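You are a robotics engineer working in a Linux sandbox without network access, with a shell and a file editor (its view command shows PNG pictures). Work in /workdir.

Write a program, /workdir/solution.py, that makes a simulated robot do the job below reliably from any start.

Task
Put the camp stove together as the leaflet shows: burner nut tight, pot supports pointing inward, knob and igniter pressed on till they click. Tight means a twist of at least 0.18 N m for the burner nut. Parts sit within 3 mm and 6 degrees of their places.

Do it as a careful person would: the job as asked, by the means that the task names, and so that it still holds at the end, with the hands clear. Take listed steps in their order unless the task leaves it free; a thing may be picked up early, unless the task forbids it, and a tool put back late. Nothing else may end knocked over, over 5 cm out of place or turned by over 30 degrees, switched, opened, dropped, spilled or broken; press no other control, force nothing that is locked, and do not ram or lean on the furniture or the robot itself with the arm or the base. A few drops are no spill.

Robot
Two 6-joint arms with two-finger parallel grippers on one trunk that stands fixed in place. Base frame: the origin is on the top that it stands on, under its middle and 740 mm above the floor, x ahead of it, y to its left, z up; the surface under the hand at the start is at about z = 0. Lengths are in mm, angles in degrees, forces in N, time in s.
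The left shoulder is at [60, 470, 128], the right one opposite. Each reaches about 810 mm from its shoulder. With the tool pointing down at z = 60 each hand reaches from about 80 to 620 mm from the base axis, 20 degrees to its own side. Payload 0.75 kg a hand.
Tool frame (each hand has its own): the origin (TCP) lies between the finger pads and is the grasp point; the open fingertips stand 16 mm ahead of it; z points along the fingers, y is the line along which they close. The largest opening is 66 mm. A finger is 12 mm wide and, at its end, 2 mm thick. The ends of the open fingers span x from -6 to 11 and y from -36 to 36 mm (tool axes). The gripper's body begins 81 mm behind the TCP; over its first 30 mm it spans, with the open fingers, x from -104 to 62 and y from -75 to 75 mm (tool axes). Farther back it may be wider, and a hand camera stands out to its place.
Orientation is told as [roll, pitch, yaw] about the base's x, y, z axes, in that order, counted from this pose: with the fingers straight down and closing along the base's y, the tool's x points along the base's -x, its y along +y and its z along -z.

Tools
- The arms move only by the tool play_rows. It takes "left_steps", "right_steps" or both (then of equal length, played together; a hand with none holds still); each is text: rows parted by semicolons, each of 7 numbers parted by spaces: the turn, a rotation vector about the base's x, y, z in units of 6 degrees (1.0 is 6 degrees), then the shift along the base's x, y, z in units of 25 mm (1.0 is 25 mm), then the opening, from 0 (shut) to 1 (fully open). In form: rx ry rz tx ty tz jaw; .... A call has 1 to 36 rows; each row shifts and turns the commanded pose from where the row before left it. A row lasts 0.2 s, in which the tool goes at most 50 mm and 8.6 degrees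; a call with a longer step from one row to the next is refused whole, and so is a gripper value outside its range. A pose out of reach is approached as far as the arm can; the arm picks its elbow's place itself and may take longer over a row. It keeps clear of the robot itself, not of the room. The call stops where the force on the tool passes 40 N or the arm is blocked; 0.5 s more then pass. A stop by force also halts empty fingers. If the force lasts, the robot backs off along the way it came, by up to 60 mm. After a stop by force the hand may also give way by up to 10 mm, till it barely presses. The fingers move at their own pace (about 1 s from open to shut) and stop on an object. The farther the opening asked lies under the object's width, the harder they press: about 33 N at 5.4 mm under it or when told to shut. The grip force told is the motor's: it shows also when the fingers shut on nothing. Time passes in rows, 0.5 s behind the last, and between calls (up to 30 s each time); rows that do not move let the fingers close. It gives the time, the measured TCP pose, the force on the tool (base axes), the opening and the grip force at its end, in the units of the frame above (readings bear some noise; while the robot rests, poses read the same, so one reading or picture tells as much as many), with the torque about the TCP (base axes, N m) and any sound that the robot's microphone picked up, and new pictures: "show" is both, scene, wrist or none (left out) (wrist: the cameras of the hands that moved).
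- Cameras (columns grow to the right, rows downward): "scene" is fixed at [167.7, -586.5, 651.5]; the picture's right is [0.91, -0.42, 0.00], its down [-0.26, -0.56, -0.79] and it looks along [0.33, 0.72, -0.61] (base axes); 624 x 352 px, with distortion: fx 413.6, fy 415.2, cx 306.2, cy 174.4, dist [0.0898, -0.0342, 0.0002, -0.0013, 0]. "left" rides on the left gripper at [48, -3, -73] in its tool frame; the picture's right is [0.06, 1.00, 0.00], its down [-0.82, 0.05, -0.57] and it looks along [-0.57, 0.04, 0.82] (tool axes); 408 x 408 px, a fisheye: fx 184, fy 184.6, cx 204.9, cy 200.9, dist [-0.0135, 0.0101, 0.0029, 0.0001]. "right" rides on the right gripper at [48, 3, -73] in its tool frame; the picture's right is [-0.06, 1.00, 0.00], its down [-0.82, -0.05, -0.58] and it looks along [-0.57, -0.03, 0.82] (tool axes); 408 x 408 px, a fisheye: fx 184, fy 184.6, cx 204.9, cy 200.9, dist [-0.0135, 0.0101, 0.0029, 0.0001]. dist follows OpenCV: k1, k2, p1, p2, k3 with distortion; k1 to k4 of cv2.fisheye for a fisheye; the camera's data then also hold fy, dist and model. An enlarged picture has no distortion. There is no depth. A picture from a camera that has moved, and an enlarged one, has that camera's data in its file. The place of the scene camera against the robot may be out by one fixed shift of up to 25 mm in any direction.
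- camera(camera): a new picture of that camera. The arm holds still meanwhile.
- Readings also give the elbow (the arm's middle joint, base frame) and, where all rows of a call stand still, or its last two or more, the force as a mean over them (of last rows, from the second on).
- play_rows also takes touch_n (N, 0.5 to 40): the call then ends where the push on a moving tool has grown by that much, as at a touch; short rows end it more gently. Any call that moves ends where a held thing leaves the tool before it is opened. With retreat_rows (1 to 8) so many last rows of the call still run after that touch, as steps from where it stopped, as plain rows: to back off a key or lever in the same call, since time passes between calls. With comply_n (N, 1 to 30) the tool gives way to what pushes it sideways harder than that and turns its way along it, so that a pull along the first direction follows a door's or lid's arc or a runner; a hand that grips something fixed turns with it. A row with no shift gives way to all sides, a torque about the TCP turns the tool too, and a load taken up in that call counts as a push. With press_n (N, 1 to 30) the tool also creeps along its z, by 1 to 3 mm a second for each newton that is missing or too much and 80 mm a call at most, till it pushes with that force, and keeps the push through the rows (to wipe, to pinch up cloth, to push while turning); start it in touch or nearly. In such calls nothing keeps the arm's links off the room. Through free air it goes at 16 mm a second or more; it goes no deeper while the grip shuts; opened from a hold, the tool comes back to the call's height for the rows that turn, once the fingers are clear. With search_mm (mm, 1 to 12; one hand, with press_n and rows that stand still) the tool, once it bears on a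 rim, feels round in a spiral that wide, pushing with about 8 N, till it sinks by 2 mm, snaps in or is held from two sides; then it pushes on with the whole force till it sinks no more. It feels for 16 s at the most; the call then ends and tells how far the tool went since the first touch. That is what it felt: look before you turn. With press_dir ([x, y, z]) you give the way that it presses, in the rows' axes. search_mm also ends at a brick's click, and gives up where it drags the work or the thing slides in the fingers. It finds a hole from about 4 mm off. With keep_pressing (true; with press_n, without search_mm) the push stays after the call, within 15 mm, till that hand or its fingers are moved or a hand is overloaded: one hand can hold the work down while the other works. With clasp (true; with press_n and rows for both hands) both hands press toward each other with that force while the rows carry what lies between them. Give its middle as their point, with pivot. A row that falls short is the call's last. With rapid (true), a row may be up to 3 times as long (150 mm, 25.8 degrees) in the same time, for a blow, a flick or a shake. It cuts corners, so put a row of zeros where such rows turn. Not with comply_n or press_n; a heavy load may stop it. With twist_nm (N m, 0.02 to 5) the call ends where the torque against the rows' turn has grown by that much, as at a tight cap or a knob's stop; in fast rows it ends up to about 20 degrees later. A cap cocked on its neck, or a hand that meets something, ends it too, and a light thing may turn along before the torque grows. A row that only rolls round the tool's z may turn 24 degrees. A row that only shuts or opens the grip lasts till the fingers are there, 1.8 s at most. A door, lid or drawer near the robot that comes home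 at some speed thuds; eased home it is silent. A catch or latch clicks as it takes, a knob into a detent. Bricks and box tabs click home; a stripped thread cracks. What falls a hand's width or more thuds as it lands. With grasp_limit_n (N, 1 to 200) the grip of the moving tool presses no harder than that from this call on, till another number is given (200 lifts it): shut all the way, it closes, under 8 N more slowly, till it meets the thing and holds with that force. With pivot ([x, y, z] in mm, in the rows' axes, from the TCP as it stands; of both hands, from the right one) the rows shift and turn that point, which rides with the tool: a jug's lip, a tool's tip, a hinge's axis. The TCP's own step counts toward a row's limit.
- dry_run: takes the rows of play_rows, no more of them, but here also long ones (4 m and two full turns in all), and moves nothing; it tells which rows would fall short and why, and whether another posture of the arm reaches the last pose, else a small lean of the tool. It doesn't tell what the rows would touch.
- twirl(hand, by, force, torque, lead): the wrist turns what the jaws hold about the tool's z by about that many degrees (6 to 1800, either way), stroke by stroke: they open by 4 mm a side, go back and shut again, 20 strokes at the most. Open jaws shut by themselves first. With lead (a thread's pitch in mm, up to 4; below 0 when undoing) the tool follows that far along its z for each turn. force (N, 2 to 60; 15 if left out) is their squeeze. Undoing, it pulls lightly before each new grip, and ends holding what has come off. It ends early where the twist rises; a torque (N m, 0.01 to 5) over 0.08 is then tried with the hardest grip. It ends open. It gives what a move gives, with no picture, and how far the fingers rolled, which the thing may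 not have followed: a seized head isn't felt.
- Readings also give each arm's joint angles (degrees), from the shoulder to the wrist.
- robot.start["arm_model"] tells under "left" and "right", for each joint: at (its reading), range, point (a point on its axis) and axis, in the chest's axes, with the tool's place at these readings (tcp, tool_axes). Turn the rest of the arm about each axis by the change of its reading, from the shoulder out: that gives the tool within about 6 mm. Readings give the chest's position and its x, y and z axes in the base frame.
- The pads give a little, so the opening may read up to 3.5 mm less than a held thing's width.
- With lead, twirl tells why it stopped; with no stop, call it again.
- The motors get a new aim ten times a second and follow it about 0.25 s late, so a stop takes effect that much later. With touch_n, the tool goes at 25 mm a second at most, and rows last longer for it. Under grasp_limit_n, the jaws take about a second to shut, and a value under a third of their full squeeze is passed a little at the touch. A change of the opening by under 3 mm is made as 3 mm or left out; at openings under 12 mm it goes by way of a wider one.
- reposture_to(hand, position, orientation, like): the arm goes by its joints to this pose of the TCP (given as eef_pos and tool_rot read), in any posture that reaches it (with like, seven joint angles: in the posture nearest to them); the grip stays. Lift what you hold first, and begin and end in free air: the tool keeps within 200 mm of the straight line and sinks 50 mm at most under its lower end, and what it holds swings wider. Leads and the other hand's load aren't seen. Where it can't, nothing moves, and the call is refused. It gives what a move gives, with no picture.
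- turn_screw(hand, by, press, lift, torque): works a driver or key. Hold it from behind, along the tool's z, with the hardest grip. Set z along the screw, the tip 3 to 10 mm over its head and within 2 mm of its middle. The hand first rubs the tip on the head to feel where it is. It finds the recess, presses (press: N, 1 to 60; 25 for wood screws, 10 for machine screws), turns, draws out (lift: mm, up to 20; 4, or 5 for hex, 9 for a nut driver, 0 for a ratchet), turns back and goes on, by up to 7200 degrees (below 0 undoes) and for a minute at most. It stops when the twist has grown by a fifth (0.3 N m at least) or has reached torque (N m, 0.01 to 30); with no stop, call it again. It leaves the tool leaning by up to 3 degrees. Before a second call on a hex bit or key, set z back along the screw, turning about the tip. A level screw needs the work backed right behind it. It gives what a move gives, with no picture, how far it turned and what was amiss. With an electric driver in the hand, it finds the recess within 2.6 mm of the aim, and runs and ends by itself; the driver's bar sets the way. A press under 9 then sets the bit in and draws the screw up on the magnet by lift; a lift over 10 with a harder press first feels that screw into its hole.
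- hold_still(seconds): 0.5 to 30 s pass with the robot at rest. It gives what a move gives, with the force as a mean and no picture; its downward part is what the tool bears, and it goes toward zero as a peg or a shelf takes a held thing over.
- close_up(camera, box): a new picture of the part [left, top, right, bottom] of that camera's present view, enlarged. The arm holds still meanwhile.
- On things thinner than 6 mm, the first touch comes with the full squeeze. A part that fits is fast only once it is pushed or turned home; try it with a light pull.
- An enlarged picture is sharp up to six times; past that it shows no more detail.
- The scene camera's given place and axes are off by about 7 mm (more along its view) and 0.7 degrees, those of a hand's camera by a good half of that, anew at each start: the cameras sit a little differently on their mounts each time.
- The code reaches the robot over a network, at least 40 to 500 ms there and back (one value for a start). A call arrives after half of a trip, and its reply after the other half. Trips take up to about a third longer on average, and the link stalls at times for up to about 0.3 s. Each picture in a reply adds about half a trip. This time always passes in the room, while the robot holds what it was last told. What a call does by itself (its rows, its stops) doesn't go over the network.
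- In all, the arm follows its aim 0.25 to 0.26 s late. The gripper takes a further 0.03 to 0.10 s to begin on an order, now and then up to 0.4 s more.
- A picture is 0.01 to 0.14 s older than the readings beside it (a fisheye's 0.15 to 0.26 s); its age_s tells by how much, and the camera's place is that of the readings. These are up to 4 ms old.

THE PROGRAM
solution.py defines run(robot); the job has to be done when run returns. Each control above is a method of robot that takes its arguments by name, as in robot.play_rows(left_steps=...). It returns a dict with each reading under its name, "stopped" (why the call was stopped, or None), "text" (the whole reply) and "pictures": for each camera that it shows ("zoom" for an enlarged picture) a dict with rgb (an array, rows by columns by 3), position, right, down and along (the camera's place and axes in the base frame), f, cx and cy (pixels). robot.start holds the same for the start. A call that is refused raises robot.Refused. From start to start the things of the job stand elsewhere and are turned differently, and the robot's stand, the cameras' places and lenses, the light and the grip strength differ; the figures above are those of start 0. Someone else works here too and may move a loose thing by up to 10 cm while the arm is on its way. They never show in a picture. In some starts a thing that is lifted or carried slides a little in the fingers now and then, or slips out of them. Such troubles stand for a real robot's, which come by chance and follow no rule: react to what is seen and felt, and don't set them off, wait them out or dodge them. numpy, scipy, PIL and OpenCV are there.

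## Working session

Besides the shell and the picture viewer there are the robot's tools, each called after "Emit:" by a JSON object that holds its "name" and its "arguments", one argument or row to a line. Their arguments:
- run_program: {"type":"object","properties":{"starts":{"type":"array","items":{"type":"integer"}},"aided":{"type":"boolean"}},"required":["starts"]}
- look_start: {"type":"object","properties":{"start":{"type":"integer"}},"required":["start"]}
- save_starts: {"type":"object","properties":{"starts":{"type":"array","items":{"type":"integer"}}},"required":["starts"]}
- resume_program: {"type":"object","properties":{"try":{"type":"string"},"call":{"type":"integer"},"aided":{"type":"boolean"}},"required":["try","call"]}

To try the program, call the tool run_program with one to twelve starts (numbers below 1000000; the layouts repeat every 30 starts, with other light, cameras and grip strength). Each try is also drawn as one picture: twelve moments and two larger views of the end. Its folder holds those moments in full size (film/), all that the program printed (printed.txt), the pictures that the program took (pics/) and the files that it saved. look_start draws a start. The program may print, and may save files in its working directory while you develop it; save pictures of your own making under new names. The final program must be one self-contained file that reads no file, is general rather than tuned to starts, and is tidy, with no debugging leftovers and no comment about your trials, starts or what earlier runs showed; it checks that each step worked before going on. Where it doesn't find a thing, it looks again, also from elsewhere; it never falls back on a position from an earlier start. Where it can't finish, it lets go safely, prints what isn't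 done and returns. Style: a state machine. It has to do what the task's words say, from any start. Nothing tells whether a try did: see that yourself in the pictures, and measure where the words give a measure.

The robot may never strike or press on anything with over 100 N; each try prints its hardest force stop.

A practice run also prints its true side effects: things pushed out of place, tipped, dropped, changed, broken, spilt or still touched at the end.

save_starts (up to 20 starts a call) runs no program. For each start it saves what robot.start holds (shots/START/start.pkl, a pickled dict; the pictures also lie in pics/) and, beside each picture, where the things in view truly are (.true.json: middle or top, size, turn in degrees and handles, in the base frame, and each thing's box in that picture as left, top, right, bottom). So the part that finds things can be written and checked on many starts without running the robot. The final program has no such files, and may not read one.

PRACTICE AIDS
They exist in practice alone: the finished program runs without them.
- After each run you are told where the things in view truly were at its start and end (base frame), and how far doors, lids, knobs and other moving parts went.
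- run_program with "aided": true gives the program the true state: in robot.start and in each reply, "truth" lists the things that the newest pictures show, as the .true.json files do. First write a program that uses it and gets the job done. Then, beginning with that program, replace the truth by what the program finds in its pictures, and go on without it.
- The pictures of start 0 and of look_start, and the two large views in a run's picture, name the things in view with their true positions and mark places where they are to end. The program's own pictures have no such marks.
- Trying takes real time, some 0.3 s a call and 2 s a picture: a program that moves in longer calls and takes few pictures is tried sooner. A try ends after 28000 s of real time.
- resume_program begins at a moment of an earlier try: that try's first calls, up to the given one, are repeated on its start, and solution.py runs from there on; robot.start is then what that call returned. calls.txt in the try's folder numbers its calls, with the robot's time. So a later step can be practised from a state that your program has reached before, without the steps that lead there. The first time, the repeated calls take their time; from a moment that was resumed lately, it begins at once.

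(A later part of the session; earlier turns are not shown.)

```bash
cd /workdir && ls runs | tail -12; cut -c1-170 runs/027_start65/say.txt | awk -F'[][ ]' '$2>=95 && $2<=175' | head -120; grep -h '"name"' shots/*/pics/*.true.json | sort | uniq -c
```

```text
024_start36
024_start37
024_start44
024_start61
024_start65
024_start72
024_start73
027_start42
027_start60
027_start65
027_start71
027_start74
[95 174s] SURVEY
[97 177s]     seek GREEN 0.45 [ 235.7 -117.2] -90
[99 180s]     seek GREEN 0.77 [ 235.7 -110.1] -90
[100 180s]     see stove base 0.96 186 at [ 237.9 -111.6   -1. ] off [ 0.1 -0.2 -2.4  1.5  2.2 -1. ]
[100 180s]   missing [] leaflet [ 600. -144.    0.]
[100 180s] PLAN LIFT air collar seat right t0 [ 356. -232.   21.] q[110.  -3.  51. -26.] c0.0 -> right t0 [ 240. -109.   43.] q[103.  -3.  57.   1.] c0.2
[100 180s] GRIP
[102 188s]     see air collar 0.83 81 at [ 354.4 -233.7   -1. ] off [-0.   0.2  0.  -0.1  0.9 -1. ]
[104 191s]     see air collar 0.79 77 at [ 354.8 -234.7    0.5] off [ 0.  -0.2 -0.   0.4 -1.   0.5]
[107 196s]    settle [-0.4 -0.8  0.8]
[108 198s]    jaw 0 F [2.6 2.4 0.1] tw -0.050 w 22.6
[108 198s] LIFT
[109 198s]       truth brass air collar [364.0, -234.0, 9.0] 137.0 0
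[109 200s]    <play_rows> stopped in row 8 (right hand): the held thing left the tool; the commanded pose is now the measured one stopped in row 8 (right hand): the held 
[109 200s] !!! lift: the right arm was held up (stopped in row 8 (right hand): the held thing left the tool; the commanded pose is now the measured one)
[109 200s] RECOVER
[113 209s] SURVEY
[115 212s]     seek BRASS 0.96 [ 351.  -236.4] 0
[116 212s]     see air collar 0.86 86 at [ 354.3 -232.9   -3.6] off [-0.   0.1  0.   3.3  3.5 -3.6]
[116 212s]     see burner nut 0.54 52 at [ 359.9 -228.1  -10.7] off [ -0.4   0.7  -0.    8.9   8.3 -10.7]
[116 212s]   missing [] leaflet [ 600. -144.    0.]
[116 212s] PLAN LIFT air collar seat right t0 [ 356. -230.   21.] q[110.  -3.  51. -26.] c0.0 -> right t0 [ 237. -108.   43.] q[103.  -3.  57. -49.] c0.3
[116 212s] GRIP
[118 216s]     see air collar 0.78 76 at [ 353.9 -234.2    0.4] off [ 0.1  0.  -0.  -0.4 -1.4  0.4]
[120 220s]     see air collar 0.84 82 at [ 354.5 -235.    -0. ] off [-0.  -0.1  0.   0.6 -0.8 -0. ]
[123 225s]    settle [-0.8 -0.7 -1. ]
[124 226s]    jaw 0 F [ 3.6  2.9 -0.2] tw 0.020 w 22.3
[124 226s] LIFT
[125 226s]       truth brass air collar [364.0, -235.0, 32.0] 137.0 0
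[126 229s]       truth brass air collar [364.0, -235.0, 130.0] 137.0 0
[127 231s]     see air collar 0.93 56 at [ 354.1 -234.3  120.5] off [-0.1 -0.1 -0.  -0.6  0.2  0.9]
[127 231s] APPROACH
[128 231s]       truth brass air collar [246.0, -113.0, 134.0] -176.0 1
[129 234s]     see stove base 0.96 183 at [ 238.6 -112.8   -1.4] off [ 0.1 -0.1 -0.1  1.1  0.8 -1.4]
[130 234s]     see air collar 0.88 53 at [ 237.7 -113.5  123. ] off [ 0.1  0.1 -0.  -0.   0.   0.1]
[131 234s]       truth brass air collar [248.0, -112.0, 103.0] -176.0 0
[131 237s] ALIGN
[132 237s]     see stove base 0.98 163 at [ 239.  -113.2   -1.2] off [ 0.1 -0.2 -0.   0.4  0.5 -1.2]
[133 237s]     see air collar 0.90 55 at [ 240.3 -112.9   92.3] off [-0.   0.1  0.  -0.  -0.   0. ]
[133 237s] TAP
[134 237s]       truth brass air collar [247.0, -110.0, 98.0] -176.0 0
[135 239s]       truth brass air collar [247.0, -113.0, 96.0] -176.0 0
[138 244s]    settle [-0.  1.  0.]
[139 244s]       truth brass air collar [247.0, -111.0, 91.0] -176.0 1
[139 246s]    touch [ 0.  -0.2 -0.3  0.2  0.2 59.4] F [-0.1 -0.6  1.8] tw -0.010 w 22.2
[139 246s] LOWER
[140 246s]       truth brass air collar [247.0, -111.0, 80.0] -176.0 1
[140 247s]    touch [ 0.1 -0.2 -0.3  0.5 -0.  49.3] F [-0.8 -0.9  2. ] tw -0.040 w 22.2
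[141 247s]       truth brass air collar [247.0, -111.0, 69.0] -176.0 0
[141 249s]    touch [ 0.2 -0.2 -0.1  0.1  0.1 37.5] F [0.2 0.4 2.1] tw -0.070 w 22.2
[142 249s]       truth brass air collar [247.0, -111.0, 57.0] -176.0 0
[142 251s]    touch [ 0.2 -0.  -0.1  0.2 -0.1 25.8] F [-0.2 -0.5  2.4] tw -0.020 w 22.2
[143 251s]       truth brass air collar [247.0, -111.0, 46.0] -176.0 0
[143 252s]    touch [ 0.2  0.  -0.2 -0.1 -0.1 14.9] F [0.  0.8 3.3] tw 0.000 w 22.2
[144 252s]       truth brass air collar [247.0, -111.0, 34.0] -176.0 0
[144 254s]    touch [ 0.1  0.1 -0.2 -0.4 -0.   2.9] F [ 0.1 -0.5  2.5] tw -0.049 w 22.2
[145 255s]    touch [ 0.1 -0.  -0.1 -0.4 -0.1  0.1] F [ 0.1 -1.2 10.6] tw -0.050 w 22.2
[146 258s]    press 3 [-0.1 -0.  -0.1 -0.4 -0.1  0.1] F [ 0.6 -1.7 11.4] tw -0.040 w 22.2
[147 258s]     see air collar 0.97 30 at [ 239.5 -113.2   20.8] off [-0.2  0.7 -0.  -0.1 -0.1 -0.1]
[150 263s] CHECK
[152 266s]     see stove base 0.95 250 at [ 238.9 -113.1   -1.2] off [ 0.1 -0.3  0.  -0.  -0.2 -1.2]
[153 266s]     see air collar 0.70 40 at [ 239.6 -111.7   18.9] off [ 0.7  1.9  0.  -1.3  0.7 -1.9]
[153 266s] PLAN LIFT wind guard seat left t20 [411. 197.  21.] q[111.   1.  31.   1.] c0.0 -> left t20 [ 239. -113.   61.] q[58.  3. 58. -4.] c0.0
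[153 266s] GRIP
[156 275s]     see wind guard 0.36 65 at [408.5 197.   -0.5] off [-0.  -0.  -0.  -2.5  0.4 -0.5]
[156 275s] !!! grip: the wind guard is not seen where it was
[156 275s] RECOVER
[159 278s] SURVEY
[161 281s]     seek GREY 0.97 [410.  195.1] 0
[162 281s]     see wind guard 0.75 140 at [410.2 195.8  -1.2] off [ 0.1  0.  -0.   0.2  0.7 -1.2]
[162 281s]   missing [] leaflet [ 600. -144.    0.]
[162 281s] PLAN LIFT wind guard seat left t20 [410. 196.  21.] q[104. -22.  46.  72.] c0.1 -> left t20 [ 239. -113.   61.] q[58.  3. 58. -4.] c0.0
[162 281s] GRIP
[164 286s]     see wind guard 0.78 142 at [409.7 195.6  -0.1] off [-0.1  0.  -0.  -0.5 -0.3 -0.1]
[166 289s]     see wind guard 0.79 144 at [409.9 195.8   0.5] off [0.1 0.1 0.  0.1 0.3 0.5]
[168 293s]    settle [ 0.3 -0.3 -0.3]
[169 295s]    jaw 0 F [ 6.5 -3.9  0.5] tw 0.060 w 56.4
[169 295s] LIFT
[170 295s]       truth wind guard [415.0, 198.0, 28.0] -142.0 1
[171 297s]       truth wind guard [414.0, 199.0, 129.0] -142.0 1
[172 300s]     see wind guard 0.74 110 at [406.4 196.9 122.3] off [ 0.1  0.  -0.   0.2  0.7  0.2]
[172 300s] APPROACH
[173 300s]       truth wind guard [246.0, -114.0, 126.0] -125.0 0
[174 304s]     see stove base 0.92 181 at [ 239.1 -111.6    1. ] off [-0.1  0.2  0.1 -1.5  0.2  1. ]
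[175 304s]     see wind guard 0.78 116 at [ 238.9 -114.3  120.2] off [ 0. -0.  0. -0.  0.  0.]
      1 {"time_s": 0.0, "things": [{"name": "camp stove base", "centre": [187.0, 17.0, 43.0], "size": [160.0, 206.0, 85.0], "yaw": 15.0, "tilt": 0, "foot_top_z": [0.0, 85.0], "box": [12, 8, 98, 95]}, {"name": "brass air collar", "centre": [365.0, 101.0, 9.0], "size": [24.0, 23.0, 18.0], "yaw": -91.0, "tilt": 0, "foot_top_z": [0.0, 18.0], "box": [74, 112, 94, 131]}, {"name": "wind guard", "centre": [369.0, -20.0, 7.0], "size": [58.0, 58.0, 13.0], "yaw": 4.0, "tilt": 0, "foot_top_z": [0.0, 13.0], "box": [24, 114, 56, 154]}, {"name": "copper burner head", "centre": [286.0, 281.0, 12.0], "size": [38.0, 36.0, 23.0], "yaw": -141.0, "tilt": 0, "foot_top_z": [0.0, 23.0], "box": [174, 42, 203, 70]}, {"name": "flame disc", "centre": [108.0, 177.0, 5.0], "size": [46.0, 44.0, 9.0], "yaw": -1.0, "tilt": 0, "foot_top_z": [0.0, 9.0]}, {"name": "pot support", "centre": [227.0, -205.0, 43.0], "size": [40.0, 5.0, 74.0], "yaw": 92.0, "tilt": 0, "foot_top_z": [6.0, 80.0]}, {"name": "pot support", "centre": [230.0, -273.0, 43.0], "size": [40.0, 5.0, 74.0], "yaw": -88.0, "tilt": 0, "foot_top_z": [6.0, 80.0]}, {"name": "pot support", "centre": [292.0, -203.0, 43.0], "size": [40.0, 5.0, 74.0], "yaw": 92.0, "tilt": 0, "foot_top_z": [6.0, 80.0]}, {"name": "pot support", "centre": [295.0, -271.0, 43.0], "size": [40.0, 5.0, 74.0], "yaw": -88.0, "tilt": 0, "foot_top_z": [6.0, 80.0]}, {"name": "burner nut", "centre": [381.0, 161.0, 6.0], "size": [26.0, 25.0, 12.0], "yaw": 7.0, "tilt": 0, "foot_top_z": [0.0, 12.0], "box": [107, 115, 126, 134]}, {"name": "red gas knob", "centre": [432.0, 102.0, 10.0], "size": [30.0, 30.0, 19.0], "yaw": -153.0, "tilt": 0, "foot_top_z": [0.0, 19.0], "box": [82, 147, 102, 168]},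 {"name": "push igniter", "centre": [525.0, -208.0, 10.0], "size": [20.0, 20.0, 33.0], "yaw": -114.0, "tilt": 90, "foot_top_z": [0.0, 20.0]}, {"name": "slotted wooden block", "centre": [294.0, -237.0, 10.0], "size": [150.0, 180.0, 20.0], "yaw": -88.0, "tilt": 0, "foot_top_z": [0.0, 20.0], "box": [-2, 127, 13, 157]}, {"name": "leaflet", "centre": [596.0, 72.0, 133.0], "size": [420.0, 193.0, 265.0], "yaw": -85.0, "tilt": 0, "foot_top_z": [0.0, 265.0], "box": [26, 176, 202, 370]}]}
      1 {"time_s": 0.0, "things": [{"name": "camp stove base", "centre": [187.0, 17.0, 43.0], "size": [160.0, 206.0, 85.0], "yaw": 15.0, "tilt": 0, "foot_top_z": [0.0, 85.0], "box": [142, -7, 346, 88]}, {"name": "brass air collar", "centre": [365.0, 101.0, 9.0], "size": [24.0, 23.0, 18.0], "yaw": -91.0, "tilt": 0, "foot_top_z": [0.0, 18.0], "box": [288, 116, 308, 135]}, {"name": "wind guard", "centre": [369.0, -20.0, 7.0], "size": [58.0, 58.0, 13.0], "yaw": 4.0, "tilt": 0, "foot_top_z": [0.0, 13.0], "box": [207, 108, 246, 147]}, {"name": "copper burner head", "centre": [286.0, 281.0, 12.0], "size": [38.0, 36.0, 23.0], "yaw": -141.0, "tilt": 0, "foot_top_z": [0.0, 23.0], "box": [360, 77, 392, 113]}, {"name": "flame disc", "centre": [108.0, 177.0, 5.0], "size": [46.0, 44.0, 9.0], "yaw": -1.0, "tilt": 0, "foot_top_z": [0.0, 9.0]}, {"name": "pot support", "centre": [227.0, -205.0, 43.0], "size": [40.0, 5.0, 74.0], "yaw": 92.0, "tilt": 0, "foot_top_z": [6.0, 80.0], "box": [53, 43, 110, 79]}, {"name": "pot support", "centre": [230.0, -273.0, 43.0], "size": [40.0, 5.0, 74.0], "yaw": -88.0, "tilt": 0, "foot_top_z": [6.0, 80.0], "box": [24, 64, 67, 99]}, {"name": "pot support", "centre": [292.0, -203.0, 43.0], "size": [40.0, 5.0, 74.0], "yaw": 92.0, "tilt": 0, "foot_top_z": [6.0, 80.0], "box": [68, 95, 114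, 114]}, {"name": "pot support", "centre": [295.0, -271.0, 43.0], "size": [40.0, 5.0, 74.0], "yaw": -88.0, "tilt": 0, "foot_top_z": [6.0, 80.0], "box": [39, 112, 71, 129]}, {"name": "burner nut", "centre": [381.0, 161.0, 6.0], "size": [26.0, 25.0, 12.0], "yaw": 7.0, "tilt": 0, "foot_top_z": [0.0, 12.0], "box": [315, 126, 333, 145]}, {"name": "red gas knob", "centre": [432.0, 102.0, 10.0], "size": [30.0, 30.0, 19.0], "yaw": -153.0, "tilt": 0, "foot_top_z": [0.0, 19.0], "box": [285, 151, 304, 171]}, {"name": "push igniter", "centre": [525.0, -208.0, 10.0], "size": [20.0, 20.0, 33.0], "yaw": -114.0, "tilt": 90, "foot_top_z": [0.0, 20.0]}, {"name": "slotted wooden block", "centre": [294.0, -237.0, 10.0], "size": [150.0, 180.0, 20.0], "yaw": -88.0, "tilt": 0, "foot_top_z": [0.0, 20.0], "box": [23, 29, 160, 172]}, {"name": "leaflet", "centre": [596.0, 72.0, 133.0], "size": [420.0, 193.0, 265.0], "yaw": -85.0, "tilt": 0, "foot_top_z": [0.0, 265.0], "box": [165, 177, 380, 361]}]}
      1 {"time_s": 0.0, "things": [{"name": "camp stove base", "centre": [187.0, 17.0, 43.0], "size": [160.0, 206.0, 85.0], "yaw": 15.0, "tilt": 0, "foot_top_z": [0.0, 85.0], "box": [144, -7, 346, 88]}, {"name": "brass air collar", "centre": [365.0, 101.0, 9.0], "size": [24.0, 23.0, 18.0], "yaw": -91.0, "tilt": 0, "foot_top_z": [0.0, 18.0], "box": [288, 117, 307, 136]}, {"name": "wind guard", "centre": [369.0, -20.0, 7.0], "size": [58.0, 58.0, 13.0], "yaw": 4.0, "tilt": 0, "foot_top_z": [0.0, 13.0], "box": [207, 109, 246, 148]}, {"name": "copper burner head", "centre": [286.0, 281.0, 12.0], "size": [38.0, 36.0, 23.0], "yaw": -141.0, "tilt": 0, "foot_top_z": [0.0, 23.0], "box": [359, 79, 391, 115]}, {"name": "flame disc", "centre": [108.0, 177.0, 5.0], "size": [46.0, 44.0, 9.0], "yaw": -1.0, "tilt": 0, "foot_top_z":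 [0.0, 9.0]}, {"name": "pot support", "centre": [227.0, -205.0, 43.0], "size": [40.0, 5.0, 74.0], "yaw": 92.0, "tilt": 0, "foot_top_z": [6.0, 80.0], "box": [52, 41, 110, 78]}, {"name": "pot support", "centre": [230.0, -273.0, 43.0], "size": [40.0, 5.0, 74.0], "yaw": -88.0, "tilt": 0, "foot_top_z": [6.0, 80.0], "box": [22, 62, 67, 98]}, {"name": "pot support", "centre": [292.0, -203.0, 43.0], "size": [40.0, 5.0, 74.0], "yaw": 92.0, "tilt": 0, "foot_top_z": [6.0, 80.0], "box": [67, 94, 113, 113]}, {"name": "pot support", "centre": [295.0, -271.0, 43.0], "size": [40.0, 5.0, 74.0], "yaw": -88.0, "tilt": 0, "foot_top_z": [6.0, 80.0], "box": [37, 111, 70, 128]}, {"name": "burner nut", "centre": [381.0, 161.0, 6.0], "size": [26.0, 25.0, 12.0], "yaw": 7.0, "tilt": 0, "foot_top_z": [0.0, 12.0], "box": [315, 128, 333, 147]}, {"name": "red gas knob", "centre": [432.0, 102.0, 10.0], "size": [30.0, 30.0, 19.0], "yaw": -153.0, "tilt": 0, "foot_top_z": [0.0, 19.0], "box": [284, 152, 304, 171]}, {"name": "push igniter", "centre": [525.0, -208.0, 10.0], "size": [20.0, 20.0, 33.0], "yaw": -114.0, "tilt": 90, "foot_top_z": [0.0, 20.0], "box": [136, 211, 142, 223]}, {"name": "slotted wooden block", "centre": [294.0, -237.0, 10.0], "size": [150.0, 180.0, 20.0], "yaw": -88.0, "tilt": 0, "foot_top_z": [0.0, 20.0], "box": [21, 28, 160, 171]}, {"name": "leaflet", "centre": [596.0, 72.0, 133.0], "size": [420.0, 193.0, 265.0], "yaw": -85.0, "tilt": 0, "foot_top_z": [0.0, 265.0], "box": [164, 178, 379, 362]}]}
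      1 {"time_s": 0.0, "things": [{"name": "camp stove base", "centre": [187.0, 17.0, 43.0], "size": [160.0, 206.0, 85.0], "yaw": 15.0, "tilt": 0, "foot_top_z": [0.0, 85.0], "box": [168, -9, 359, 95]}, {"name": "brass air collar", "centre": [365.0, 101.0, 9.0], "size": [24.0, 23.0, 18.0], "yaw": -91.0, "tilt": 0, "foot_top_z": [0.0, 18.0], "box": [300, 120, 319, 139]}, {"name": "wind guard", "centre": [369.0, -20.0, 7.0], "size": [58.0, 58.0, 13.0], "yaw": 4.0, "tilt": 0, "foot_top_z": [0.0, 13.0], "box": [223, 111, 262, 149]}, {"name": "copper burner head", "centre": [286.0, 281.0, 12.0], "size": [38.0, 36.0, 23.0], "yaw": -141.0, "tilt": 0, "foot_top_z": [0.0, 23.0], "box": [366, 82, 396, 117]}, {"name": "flame disc", "centre": [108.0, 177.0, 5.0], "size": [46.0, 44.0, 9.0], "yaw": -1.0, "tilt": 0, "foot_top_z": [0.0, 9.0]}, {"name": "pot support", "centre": [227.0, -205.0, 43.0], "size": [40.0, 5.0, 74.0], "yaw": 92.0, "tilt": 0, "foot_top_z": [6.0, 80.0], "box": [69, 42, 126, 74]}, {"name": "pot support", "centre": [230.0, -273.0, 43.0], "size": [40.0, 5.0, 74.0], "yaw": -88.0, "tilt": 0, "foot_top_z": [6.0, 80.0], "box": [35, 62, 78, 94]}, {"name": "pot support", "centre": [292.0, -203.0, 43.0], "size": [40.0, 5.0, 74.0], "yaw": 92.0, "tilt": 0, "foot_top_z": [6.0, 80.0], "box": [84, 93, 129, 111]}, {"name": "pot support", "centre": [295.0, -271.0, 43.0], "size": [40.0, 5.0, 74.0], "yaw": -88.0, "tilt": 0, "foot_top_z": [6.0, 80.0], "box": [51, 110, 83, 127]}, {"name": "burner nut", "centre": [381.0, 161.0, 6.0], "size": [26.0, 25.0, 12.0], "yaw": 7.0, "tilt": 0, "foot_top_z": [0.0, 12.0], "box": [325, 129, 341, 147]}, {"name": "red gas knob", "centre": [432.0, 102.0, 10.0], "size": [30.0, 30.0, 19.0], "yaw": -153.0, "tilt": 0, "foot_top_z": [0.0, 19.0], "box": [295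, 153, 314, 172]}, {"name": "push igniter", "centre": [525.0, -208.0, 10.0], "size": [20.0, 20.0, 33.0], "yaw": -114.0, "tilt": 90, "foot_top_z": [0.0, 20.0], "box": [144, 207, 155, 222]}, {"name": "slotted wooden block", "centre": [294.0, -237.0, 10.0], "size": [150.0, 180.0, 20.0], "yaw": -88.0, "tilt": 0, "foot_top_z": [0.0, 20.0], "box": [31, 30, 171, 170]}, {"name": "leaflet", "centre": [596.0, 72.0, 133.0], "size": [420.0, 193.0, 265.0], "yaw": -85.0, "tilt": 0, "foot_top_z": [0.0, 265.0], "box": [178, 176, 375, 360]}]}
< truncated lines 102-256 >
...er nut", "centre": [534.0, 325.0, 6.0], "size": [26.0, 25.0, 12.0], "yaw": 3.0, "tilt": 0, "foot_top_z": [0.0, 12.0]}, {"name": "red gas knob", "centre": [480.0, 349.0, 10.0], "size": [30.0, 30.0, 19.0], "yaw": 175.0, "tilt": 0, "foot_top_z": [0.0, 19.0], "box": [374, 197, 385, 207]}, {"name": "push igniter", "centre": [302.0, -147.0, 10.0], "size": [20.0, 20.0, 33.0], "yaw": 57.0, "tilt": 90, "foot_top_z": [-3.0, 23.0], "box": [168, 81, 187, 104]}, {"name": "slotted wooden block", "centre": [426.0, -196.0, 10.0], "size": [150.0, 180.0, 20.0], "yaw": -87.0, "tilt": 0, "foot_top_z": [0.0, 20.0], "box": [96, 110, 199, 212]}, {"name": "leaflet", "centre": [715.0, 51.0, 133.0], "size": [420.0, 193.0, 265.0], "yaw": -90.0, "tilt": 0, "foot_top_z": [0.0, 265.0], "box": [163, 231, 364, 371]}]}
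      1 {"time_s": 0.0, "things": [{"name": "camp stove base", "centre": [452.0, 102.0, 43.0], "size": [160.0, 206.0, 85.0], "yaw": -121.0, "tilt": 0, "foot_top_z": [0.0, 85.0], "box": [263, 118, 363, 223]}, {"name": "brass air collar", "centre": [229.0, 30.0, 9.0], "size": [24.0, 23.0, 18.0], "yaw": 9.0, "tilt": 0, "foot_top_z": [0.0, 18.0], "box": [290, 42, 319, 68]}, {"name": "wind guard", "centre": [295.0, 286.0, 7.0], "size": [58.0, 58.0, 13.0], "yaw": -124.0, "tilt": 0, "foot_top_z": [0.0, 13.0], "box": [379, 107, 410, 149]}, {"name": "copper burner head", "centre": [503.0, -64.0, 12.0], "size": [38.0, 36.0, 23.0], "yaw": -4.0, "tilt": 0, "foot_top_z": [0.0, 23.0], "box": [218, 192, 239, 216]}, {"name": "flame disc", "centre": [203.0, 301.0, 5.0], "size": [46.0, 44.0, 9.0], "yaw": -80.0, "tilt": 0, "foot_top_z": [0.0, 9.0]}, {"name": "pot support", "centre": [359.0, -166.0, 43.0], "size": [40.0, 5.0, 74.0], "yaw": 93.0, "tilt": 0, "foot_top_z": [6.0, 80.0], "box": [141, 125, 181, 144]}, {"name": "pot support", "centre": [363.0, -234.0, 43.0], "size": [40.0, 5.0, 74.0], "yaw": -87.0, "tilt": 0, "foot_top_z": [6.0, 80.0], "box": [97, 131, 126, 149]}, {"name": "pot support", "centre": [424.0, -162.0, 43.0], "size": [40.0, 5.0, 74.0], "yaw": 93.0, "tilt": 0, "foot_top_z": [6.0, 80.0], "box": [151, 164, 184, 188]}, {"name": "pot support", "centre": [428.0, -230.0, 43.0], "size": [40.0, 5.0, 74.0], "yaw": -87.0, "tilt": 0, "foot_top_z": [6.0, 80.0], "box": [121, 166, 133, 174]}, {"name": "burner nut", "centre": [534.0, 325.0, 6.0], "size": [26.0, 25.0, 12.0], "yaw": 3.0, "tilt": 0, "foot_top_z": [0.0, 12.0]}, {"name": "red gas knob", "centre": [480.0, 349.0, 10.0], "size": [30.0, 30.0, 19.0], "yaw": 175.0, "tilt": 0, "foot_top_z": [0.0, 19.0], "box": [377, 195, 384, 198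]}, {"name": "push igniter", "centre": [302.0, -147.0, 10.0], "size": [20.0, 20.0, 33.0], "yaw": 57.0, "tilt": 90, "foot_top_z": [-3.0, 23.0], "box": [170, 78, 190, 100]}, {"name": "slotted wooden block", "centre": [426.0, -196.0, 10.0], "size": [150.0, 180.0, 20.0], "yaw": -87.0, "tilt": 0, "foot_top_z": [0.0, 20.0], "box": [97, 107, 202, 210]}, {"name": "leaflet", "centre": [715.0, 51.0, 133.0], "size": [420.0, 193.0, 265.0], "yaw": -90.0, "tilt": 0, "foot_top_z": [0.0, 265.0], "box": [168, 230, 356, 367]}]}
      1 {"time_s": 0.0, "things": [{"name": "camp stove base", "centre": [452.0, 102.0, 43.0], "size": [160.0, 206.0, 85.0], "yaw": -121.0, "tilt": 0, "foot_top_z": [0.0, 85.0], "box": [268, 119, 365, 222]}, {"name": "brass air collar", "centre": [229.0, 30.0, 9.0], "size": [24.0, 23.0, 18.0], "yaw": 9.0, "tilt": 0, "foot_top_z": [0.0, 18.0], "box": [295, 46, 323, 71]}, {"name": "wind guard", "centre": [295.0, 286.0, 7.0], "size": [58.0, 58.0, 13.0], "yaw": -124.0, "tilt": 0, "foot_top_z": [0.0, 13.0], "box": [381, 109, 410, 150]}, {"name": "copper burner head", "centre": [503.0, -64.0, 12.0], "size": [38.0, 36.0, 23.0], "yaw": -4.0, "tilt": 0, "foot_top_z": [0.0, 23.0], "box": [223, 192, 245, 216]}, {"name": "flame disc", "centre": [203.0, 301.0, 5.0], "size": [46.0, 44.0, 9.0], "yaw": -80.0, "tilt": 0, "foot_top_z": [0.0, 9.0]}, {"name": "pot support", "centre": [359.0, -166.0, 43.0], "size": [40.0, 5.0, 74.0], "yaw": 93.0, "tilt": 0, "foot_top_z": [6.0, 80.0], "box": [151, 125, 188, 144]}, {"name": "pot support", "centre": [363.0, -234.0, 43.0], "size": [40.0, 5.0, 74.0], "yaw": -87.0, "tilt": 0, "foot_top_z": [6.0, 80.0], "box": [105, 131, 134, 149]}, {"name": "pot support", "centre": [424.0, -162.0, 43.0], "size": [40.0, 5.0, 74.0], "yaw": 93.0, "tilt": 0, "foot_top_z":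 [6.0, 80.0], "box": [159, 164, 192, 188]}, {"name": "pot support", "centre": [428.0, -230.0, 43.0], "size": [40.0, 5.0, 74.0], "yaw": -87.0, "tilt": 0, "foot_top_z": [6.0, 80.0]}, {"name": "burner nut", "centre": [534.0, 325.0, 6.0], "size": [26.0, 25.0, 12.0], "yaw": 3.0, "tilt": 0, "foot_top_z": [0.0, 12.0]}, {"name": "red gas knob", "centre": [480.0, 349.0, 10.0], "size": [30.0, 30.0, 19.0], "yaw": 175.0, "tilt": 0, "foot_top_z": [0.0, 19.0]}, {"name": "push igniter", "centre": [302.0, -147.0, 10.0], "size": [20.0, 20.0, 33.0], "yaw": 57.0, "tilt": 90, "foot_top_z": [-3.0, 23.0], "box": [179, 79, 198, 102]}, {"name": "slotted wooden block", "centre": [426.0, -196.0, 10.0], "size": [150.0, 180.0, 20.0], "yaw": -87.0, "tilt": 0, "foot_top_z": [0.0, 20.0], "box": [104, 108, 207, 210]}, {"name": "leaflet", "centre": [715.0, 51.0, 133.0], "size": [420.0, 193.0, 265.0], "yaw": -90.0, "tilt": 0, "foot_top_z": [0.0, 265.0], "box": [174, 229, 359, 367]}]}
      1 {"time_s": 0.0, "things": [{"name": "camp stove base", "centre": [452.0, 102.0, 43.0], "size": [160.0, 206.0, 85.0], "yaw": -121.0, "tilt": 0, "foot_top_z": [0.0, 85.0], "box": [278, 174, 296, 210]}, {"name": "brass air collar", "centre": [229.0, 30.0, 9.0], "size": [24.0, 23.0, 18.0], "yaw": 9.0, "tilt": 0, "foot_top_z": [0.0, 18.0], "box": [329, 204, 337, 212]}, {"name": "wind guard", "centre": [295.0, 286.0, 7.0], "size": [58.0, 58.0, 13.0], "yaw": -124.0, "tilt": 0, "foot_top_z": [0.0, 13.0], "box": [257, 231, 264, 246]}, {"name": "copper burner head", "centre": [503.0, -64.0, 12.0], "size": [38.0, 36.0, 23.0], "yaw": -4.0, "tilt": 0, "foot_top_z": [0.0, 23.0], "box": [289, 159, 300, 170]}, {"name": "flame disc", "centre": [203.0, 301.0, 5.0], "size": [46.0, 44.0, 9.0], "yaw": -80.0, "tilt": 0, "foot_top_z": [0.0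, 9.0], "box": [281, 250, 291, 263]}, {"name": "pot support", "centre": [359.0, -166.0, 43.0], "size": [40.0, 5.0, 74.0], "yaw": 93.0, "tilt": 0, "foot_top_z": [6.0, 80.0], "box": [336, 150, 344, 169]}, {"name": "pot support", "centre": [363.0, -234.0, 43.0], "size": [40.0, 5.0, 74.0], "yaw": -87.0, "tilt": 0, "foot_top_z": [6.0, 80.0], "box": [348, 143, 354, 158]}, {"name": "pot support", "centre": [424.0, -162.0, 43.0], "size": [40.0, 5.0, 74.0], "yaw": 93.0, "tilt": 0, "foot_top_z": [6.0, 80.0], "box": [323, 145, 330, 162]}, {"name": "pot support", "centre": [428.0, -230.0, 43.0], "size": [40.0, 5.0, 74.0], "yaw": -87.0, "tilt": 0, "foot_top_z": [6.0, 80.0], "box": [334, 137, 340, 152]}, {"name": "burner nut", "centre": [534.0, 325.0, 6.0], "size": [26.0, 25.0, 12.0], "yaw": 3.0, "tilt": 0, "foot_top_z": [0.0, 12.0], "box": [205, 207, 213, 215]}, {"name": "red gas knob", "centre": [480.0, 349.0, 10.0], "size": [30.0, 30.0, 19.0], "yaw": 175.0, "tilt": 0, "foot_top_z": [0.0, 19.0], "box": [208, 216, 219, 226]}, {"name": "push igniter", "centre": [302.0, -147.0, 10.0], "size": [20.0, 20.0, 33.0], "yaw": 57.0, "tilt": 90, "foot_top_z": [-3.0, 23.0], "box": [345, 172, 351, 180]}, {"name": "slotted wooden block", "centre": [426.0, -196.0, 10.0], "size": [150.0, 180.0, 20.0], "yaw": -87.0, "tilt": 0, "foot_top_z": [0.0, 20.0], "box": [302, 140, 361, 178]}, {"name": "leaflet", "centre": [715.0, 51.0, 133.0], "size": [420.0, 193.0, 265.0], "yaw": -90.0, "tilt": 0, "foot_top_z": [0.0, 265.0], "box": [171, 74, 289, 192]}]}
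      1 {"time_s": 0.0, "things": [{"name": "camp stove base", "centre": [452.0, 102.0, 43.0], "size": [160.0, 206.0, 85.0], "yaw": -121.0, "tilt": 0, "foot_top_z": [0.0, 85.0], "box": [306, 153, 349, 202]}, {"name": "brass air collar", "centre": [229.0, 30.0, 9.0], "size": [24.0, 23.0, 18.0], "yaw": 9.0, "tilt": 0, "foot_top_z": [0.0, 18.0], "box": [237, 221, 248, 233]}, {"name": "wind guard", "centre": [295.0, 286.0, 7.0], "size": [58.0, 58.0, 13.0], "yaw": -124.0, "tilt": 0, "foot_top_z": [0.0, 13.0], "box": [226, 140, 246, 158]}, {"name": "copper burner head", "centre": [503.0, -64.0, 12.0], "size": [38.0, 36.0, 23.0], "yaw": -4.0, "tilt": 0, "foot_top_z": [0.0, 23.0], "box": [349, 207, 365, 225]}, {"name": "flame disc", "centre": [203.0, 301.0, 5.0], "size": [46.0, 44.0, 9.0], "yaw": -80.0, "tilt": 0, "foot_top_z": [0.0, 9.0], "box": [196, 149, 212, 163]}, {"name": "pot support", "centre": [359.0, -166.0, 43.0], "size": [40.0, 5.0, 74.0], "yaw": 93.0, "tilt": 0, "foot_top_z": [6.0, 80.0], "box": [320, 254, 331, 273]}, {"name": "pot support", "centre": [363.0, -234.0, 43.0], "size": [40.0, 5.0, 74.0], "yaw": -87.0, "tilt": 0, "foot_top_z": [6.0, 80.0], "box": [336, 282, 349, 309]}, {"name": "pot support", "centre": [424.0, -162.0, 43.0], "size": [40.0, 5.0, 74.0], "yaw": 93.0, "tilt": 0, "foot_top_z": [6.0, 80.0], "box": [344, 242, 357, 260]}, {"name": "pot support", "centre": [428.0, -230.0, 43.0], "size": [40.0, 5.0, 74.0], "yaw": -87.0, "tilt": 0, "foot_top_z": [6.0, 80.0], "box": [362, 268, 376, 295]}, {"name": "burner nut", "centre": [534.0, 325.0, 6.0], "size": [26.0, 25.0, 12.0], "yaw": 3.0, "tilt": 0, "foot_top_z": [0.0, 12.0], "box": [300, 113, 309, 121]}, {"name": "red gas knob", "centre": [480.0, 349.0, 10.0], "size": [30.0, 30.0, 19.0], "yaw": 175.0, "tilt":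 0, "foot_top_z": [0.0, 19.0], "box": [281, 111, 291, 121]}, {"name": "push igniter", "centre": [302.0, -147.0, 10.0], "size": [20.0, 20.0, 33.0], "yaw": 57.0, "tilt": 90, "foot_top_z": [-3.0, 23.0], "box": [291, 273, 305, 283]}, {"name": "slotted wooden block", "centre": [426.0, -196.0, 10.0], "size": [150.0, 180.0, 20.0], "yaw": -87.0, "tilt": 0, "foot_top_z": [0.0, 20.0], "box": [306, 230, 409, 328]}, {"name": "leaflet", "centre": [715.0, 51.0, 133.0], "size": [420.0, 193.0, 265.0], "yaw": -90.0, "tilt": 0, "foot_top_z": [0.0, 265.0], "box": [337, 30, 515, 232]}]}
      1 {"time_s": 0.0, "things": [{"name": "camp stove base", "centre": [452.0, 102.0, 43.0], "size": [160.0, 206.0, 85.0], "yaw": -121.0, "tilt": 0, "foot_top_z": [0.0, 85.0], "box": [74, 101, 167, 214]}, {"name": "brass air collar", "centre": [229.0, 30.0, 9.0], "size": [24.0, 23.0, 18.0], "yaw": 9.0, "tilt": 0, "foot_top_z": [0.0, 18.0], "box": [53, 45, 81, 73]}, {"name": "wind guard", "centre": [295.0, 286.0, 7.0], "size": [58.0, 58.0, 13.0], "yaw": -124.0, "tilt": 0, "foot_top_z": [0.0, 13.0], "box": [199, 55, 241, 93]}, {"name": "copper burner head", "centre": [503.0, -64.0, 12.0], "size": [38.0, 36.0, 23.0], "yaw": -4.0, "tilt": 0, "foot_top_z": [0.0, 23.0], "box": [55, 190, 64, 194]}, {"name": "flame disc", "centre": [203.0, 301.0, 5.0], "size": [46.0, 44.0, 9.0], "yaw": -80.0, "tilt": 0, "foot_top_z": [0.0, 9.0], "box": [213, 8, 248, 37]}, {"name": "pot support", "centre": [359.0, -166.0, 43.0], "size": [40.0, 5.0, 74.0], "yaw": 93.0, "tilt": 0, "foot_top_z": [6.0, 80.0], "box": [-2, 145, 16, 156]}, {"name": "pot support", "centre": [363.0, -234.0, 43.0], "size": [40.0, 5.0, 74.0], "yaw": -87.0, "tilt": 0, "foot_top_z": [6.0, 80.0]}, {"name": "pot support", "centre": [424.0, -162.0, 43.0], "size":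 [40.0, 5.0, 74.0], "yaw": 93.0, "tilt": 0, "foot_top_z": [6.0, 80.0], "box": [-1, 171, 25, 189]}, {"name": "pot support", "centre": [428.0, -230.0, 43.0], "size": [40.0, 5.0, 74.0], "yaw": -87.0, "tilt": 0, "foot_top_z": [6.0, 80.0], "box": [-5, 177, 7, 190]}, {"name": "burner nut", "centre": [534.0, 325.0, 6.0], "size": [26.0, 25.0, 12.0], "yaw": 3.0, "tilt": 0, "foot_top_z": [0.0, 12.0], "box": [229, 198, 244, 213]}, {"name": "red gas knob", "centre": [480.0, 349.0, 10.0], "size": [30.0, 30.0, 19.0], "yaw": 175.0, "tilt": 0, "foot_top_z": [0.0, 19.0], "box": [243, 172, 261, 191]}, {"name": "push igniter", "centre": [302.0, -147.0, 10.0], "size": [20.0, 20.0, 33.0], "yaw": 57.0, "tilt": 90, "foot_top_z": [-3.0, 23.0], "box": [6, 109, 20, 132]}, {"name": "slotted wooden block", "centre": [426.0, -196.0, 10.0], "size": [150.0, 180.0, 20.0], "yaw": -87.0, "tilt": 0, "foot_top_z": [0.0, 20.0], "box": [-5, 120, 53, 212]}, {"name": "leaflet", "centre": [715.0, 51.0, 133.0], "size": [420.0, 193.0, 265.0], "yaw": -90.0, "tilt": 0, "foot_top_z": [0.0, 265.0], "box": [63, 231, 211, 339]}]}
      1 {"time_s": 0.0, "things": [{"name": "camp stove base", "centre": [452.0, 102.0, 43.0], "size": [160.0, 206.0, 85.0], "yaw": -121.0, "tilt": 0, "foot_top_z": [0.0, 85.0], "box": [89, 109, 181, 233]}, {"name": "brass air collar", "centre": [229.0, 30.0, 9.0], "size": [24.0, 23.0, 18.0], "yaw": 9.0, "tilt": 0, "foot_top_z": [0.0, 18.0], "box": [61, 48, 89, 75]}, {"name": "wind guard", "centre": [295.0, 286.0, 7.0], "size": [58.0, 58.0, 13.0], "yaw": -124.0, "tilt": 0, "foot_top_z": [0.0, 13.0], "box": [216, 62, 258, 102]}, {"name": "copper burner head", "centre": [503.0, -64.0, 12.0], "size": [38.0, 36.0, 23.0], "yaw": -4.0, "tilt": 0, "foot_top_z": [0.0, 23.0]}, {"name": "flame disc", "centre":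 [203.0, 301.0, 5.0], "size": [46.0, 44.0, 9.0], "yaw": -80.0, "tilt": 0, "foot_top_z": [0.0, 9.0], "box": [229, 14, 266, 45]}, {"name": "pot support", "centre": [359.0, -166.0, 43.0], "size": [40.0, 5.0, 74.0], "yaw": 93.0, "tilt": 0, "foot_top_z": [6.0, 80.0], "box": [-3, 151, 20, 167]}, {"name": "pot support", "centre": [363.0, -234.0, 43.0], "size": [40.0, 5.0, 74.0], "yaw": -87.0, "tilt": 0, "foot_top_z": [6.0, 80.0], "box": [-3, 160, 1, 163]}, {"name": "pot support", "centre": [424.0, -162.0, 43.0], "size": [40.0, 5.0, 74.0], "yaw": 93.0, "tilt": 0, "foot_top_z": [6.0, 80.0]}, {"name": "pot support", "centre": [428.0, -230.0, 43.0], "size": [40.0, 5.0, 74.0], "yaw": -87.0, "tilt": 0, "foot_top_z": [6.0, 80.0]}, {"name": "burner nut", "centre": [534.0, 325.0, 6.0], "size": [26.0, 25.0, 12.0], "yaw": 3.0, "tilt": 0, "foot_top_z": [0.0, 12.0], "box": [241, 206, 255, 219]}, {"name": "red gas knob", "centre": [480.0, 349.0, 10.0], "size": [30.0, 30.0, 19.0], "yaw": 175.0, "tilt": 0, "foot_top_z": [0.0, 19.0], "box": [255, 179, 271, 199]}, {"name": "push igniter", "centre": [302.0, -147.0, 10.0], "size": [20.0, 20.0, 33.0], "yaw": 57.0, "tilt": 90, "foot_top_z": [-3.0, 23.0], "box": [10, 114, 24, 137]}, {"name": "slotted wooden block", "centre": [426.0, -196.0, 10.0], "size": [150.0, 180.0, 20.0], "yaw": -87.0, "tilt": 0, "foot_top_z": [0.0, 20.0], "box": [-5, 129, 50, 186]}, {"name": "leaflet", "centre": [715.0, 51.0, 133.0], "size": [420.0, 193.0, 265.0], "yaw": -90.0, "tilt": 0, "foot_top_z": [0.0, 265.0], "box": [48, 232, 233, 372]}]}
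```

View /workdir/runs/027_start65/film.png

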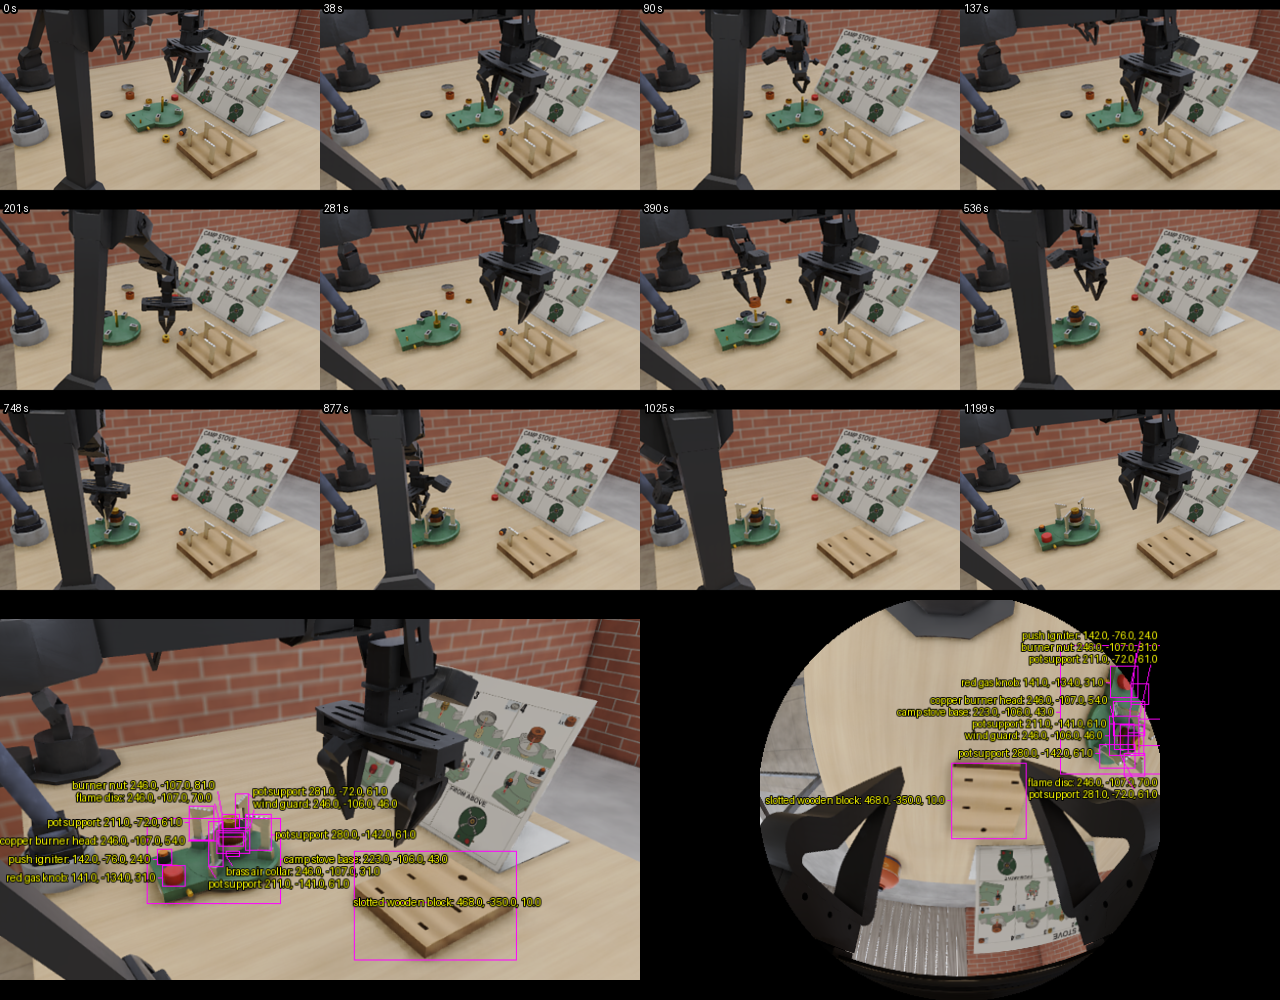

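```bash
cd /workdir && grep -l "left the tool" runs/*/say.txt; for f in $(grep -l "left the tool" runs/02[0-9]*/say.txt); do echo == $f; grep -B6 -A1 "<play_rows>.*left the tool" $f | cut -c1-140; done | head -90
```

```text
runs/017_start0/say.txt
runs/018_start4/say.txt
runs/021_start33/say.txt
runs/021_start35/say.txt
runs/024_start34/say.txt
runs/024_start72/say.txt
runs/027_start65/say.txt
== runs/021_start33/say.txt
[85 136s]     see stove base 0.96 220 at [183.7  88.8   0.1] off [-0.  -0.1  0.   0.1  0.2  0.1]
[87 138s]     see stove base 0.97 162 at [183.6  88.8   0.2] off [-0.  -0.1  0.   0.   0.2  0.2]
[90 144s]    settle [ 0.7  0.6 -1.3]
[91 146s]    jaw 0 F [ 1.7 -4.4  0.5] tw 0.039 w 8.6
[91 146s] DRAG
[92 146s]       truth camp stove base [199.0, 53.0, 43.0] 108.0 0
[92 149s]    <play_rows> stopped in row 11 (left hand): the held thing left the tool; the commanded pose is now the measured one stopped in 
[92 149s]    touch [-68.8  20.3  62.6] F [-0.6  2.9 -0.9] tw 0.007 w 0.0
== runs/021_start35/say.txt
[88 183s]     see stove base 0.95 244 at [ 421.7 -100.     1.1] off [ 0.  -0.1  0.  -1.1  1.   1.1]
[90 187s]     see stove base 0.94 224 at [ 422.  -100.2    1.2] off [ 0.  -0.1 -0.1  0.2  0.3  1.2]
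[95 196s]    settle [-0.2  0.6  0.5]
[96 198s]    jaw 0 F [ 8.3  8.2 -0.6] tw -0.048 w 8.6
[96 198s] DRAG
[97 198s]       truth camp stove base [374.0, -103.0, 43.0] -86.0 0
[97 202s]    <play_rows> stopped in row 12 (right hand): the held thing left the tool; the commanded pose is now the measured one stopped in
[97 202s]    touch [ -1.1 -81.3  60.8] F [-0.2  0.2  1.7] tw 0.015 w 0.0
--
[119 244s]     see stove base 0.95 245 at [ 334.4 -104.    -0.2] off [ 0.  -0.2 -0.2  0.8  0.6 -0.2]
[121 248s]     see stove base 0.94 225 at [ 334.2 -104.2   -0.1] off [ 0.  -0.2 -0.   0.2 -0.1 -0.1]
[122 251s]    settle [-0.1  0.3  0.9]
[123 253s]    jaw 0 F [0.1 0.7 7.1] tw 0.021 w 8.6
[123 253s] DRAG
[124 253s]       truth camp stove base [288.0, -111.0, 43.0] -78.0 0
[124 257s]    <play_rows> stopped in row 13 (right hand): the held thing left the tool; the commanded pose is now the measured one stopped i
[124 257s]    touch [ -3.7 -79.3  56. ] F [2.1 3.6 1.2] tw -0.045 w 0.0
--
[140 286s]     see stove base 0.95 244 at [ 301.3 -107.8   -0.6] off [ 0.  -0.3 -0.2  1.6 -0.3 -0.6]
[142 290s]     see stove base 0.94 226 at [ 301.7 -108.2   -0. ] off [ 0.  -0.2 -0.   0.4  0.3 -0. ]
[144 295s]    settle [-0.8 -0.3 -1.2]
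[145 297s]    jaw 0 F [-3.7 -4.9  1.2] tw -0.010 w 8.6
[145 297s] DRAG
[146 297s]       truth camp stove base [302.0, -103.0, 43.0] -76.0 0
[146 300s]    <play_rows> stopped in row 8 (right hand): the held thing left the tool; the commanded pose is now the measured one stopped in
[146 300s]    touch [-14.2  47.6  59.6] F [3.1 3.3 2. ] tw -0.028 w 0.0
--
[286 567s]     see burner nut 0.94 90 at [433.3  26.4   0.8] off [0.2 0.1 0.  0.1 0.  0.8]
[288 572s]    settle [ 0.6  0.2 -0.6]
[289 573s]    jaw 0 F [ 1.1 -1.   4.2] tw -0.019 w 25.1
[289 573s] LIFT
[290 573s]       truth burner nut [438.0, 31.0, 21.0] -142.0 1
[291 576s]       truth burner nut [439.0, 31.0, 6.0] -144.0 0
[291 578s]    <play_rows> stopped in row 5 (left hand): the held thing left the tool; the commanded pose is now the measured one stopped in 
[291 578s] !!! lift: the left arm was held up (stopped in row 5 (left hand): the held thing left the tool; the commanded pose is now the mea
== runs/024_start34/say.txt
[229 398s]     see burner nut 0.79 74 at [613.4 336.5  -1.3] off [ 0.2  0.1 -0.  -0.1 -0.3 -1.3]
[232 403s]    settle [-0.3  1.   0.6]
[233 404s]    jaw 0 F [-10.3   3.   -0.2] tw 0.011 w 24.8
[233 404s] LIFT
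[234 404s]       truth burner nut [616.0, 341.0, 29.0] 19.0 0
[235 407s]       truth burner nut [614.0, 341.0, 6.0] 20.0 0
[235 409s]    <play_rows> stopped in row 7 (left hand): the held thing left the tool; the commanded pose is now the measured one stopped in 
[235 409s] !!! lift: the left arm was held up (stopped in row 7 (left hand): the held thing left the tool; the commanded pose is now the mea
== runs/024_start72/say.txt
[231 411s]     see burner nut 0.92 88 at [479.  299.2   1. ] off [-0.   0.2  0.   0.2  1.2  1. ]
[232 414s]    settle [-0.6 -0.5 -0.6]
[233 415s]    jaw 0 F [-2.2  1.5  4.5] tw 0.007 w 24.3
[233 415s] LIFT
[234 415s]       truth burner nut [483.0, 295.0, 8.0] 129.0 4
[235 418s]       truth burner nut [483.0, 304.0, 6.0] 126.0 0
[235 419s]    <play_rows> stopped in row 1 (left hand): the held thing left the tool; the commanded pose is now the measured one stopped in 
[235 419s] !!! lift: the left arm was held up (stopped in row 1 (left hand): the held thing left the tool; the commanded pose is now the mea
--
[242 431s] GRIP
[244 436s]     see burner nut 0.91 87 at [477.6 308.6  -0.9] off [-0.1  0.2  0.  -1.6 -0.8 -0.9]
[246 439s]     see burner nut 0.94 89 at [477.8 309.5   0.5] off [-0.1  0.2  0.   0.2  0.9  0.5]
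[248 443s]    settle [ 0.2  0.5 -0.1]
[249 445s]    jaw 0 F [ 3.4 -1.2  0.5] tw -0.018 w 23.9
[249 445s] LIFT
[250 447s]    <play_rows> stopped in row 8 (left hand): the held thing left the tool; the commanded pose is now the measured one stopped in 
[250 447s] !!! lift: the left arm was held up (stopped in row 8 (left hand): the held thing left the tool; the commanded pose is now the mea
== runs/027_start65/say.txt
[102 188s]     see air collar 0.83 81 at [ 354.4 -233.7   -1. ] off [-0.   0.2  0.  -0.1  0.9 -1. ]
[104 191s]     see air collar 0.79 77 at [ 354.8 -234.7    0.5] off [ 0.  -0.2 -0.   0.4 -1.   0.5]
[107 196s]    settle [-0.4 -0.8  0.8]
[108 198s]    jaw 0 F [2.6 2.4 0.1] tw -0.050 w 22.6
[108 198s] LIFT
[109 198s]       truth brass air collar [364.0, -234.0, 9.0] 137.0 0
[109 200s]    <play_rows> stopped in row 8 (right hand): the held thing left the tool; the commanded pose is now the measured one stopped in
[109 200s] !!! lift: the right arm was held up (stopped in row 8 (right hand): the held thing left the tool; the commanded pose is now the m
```

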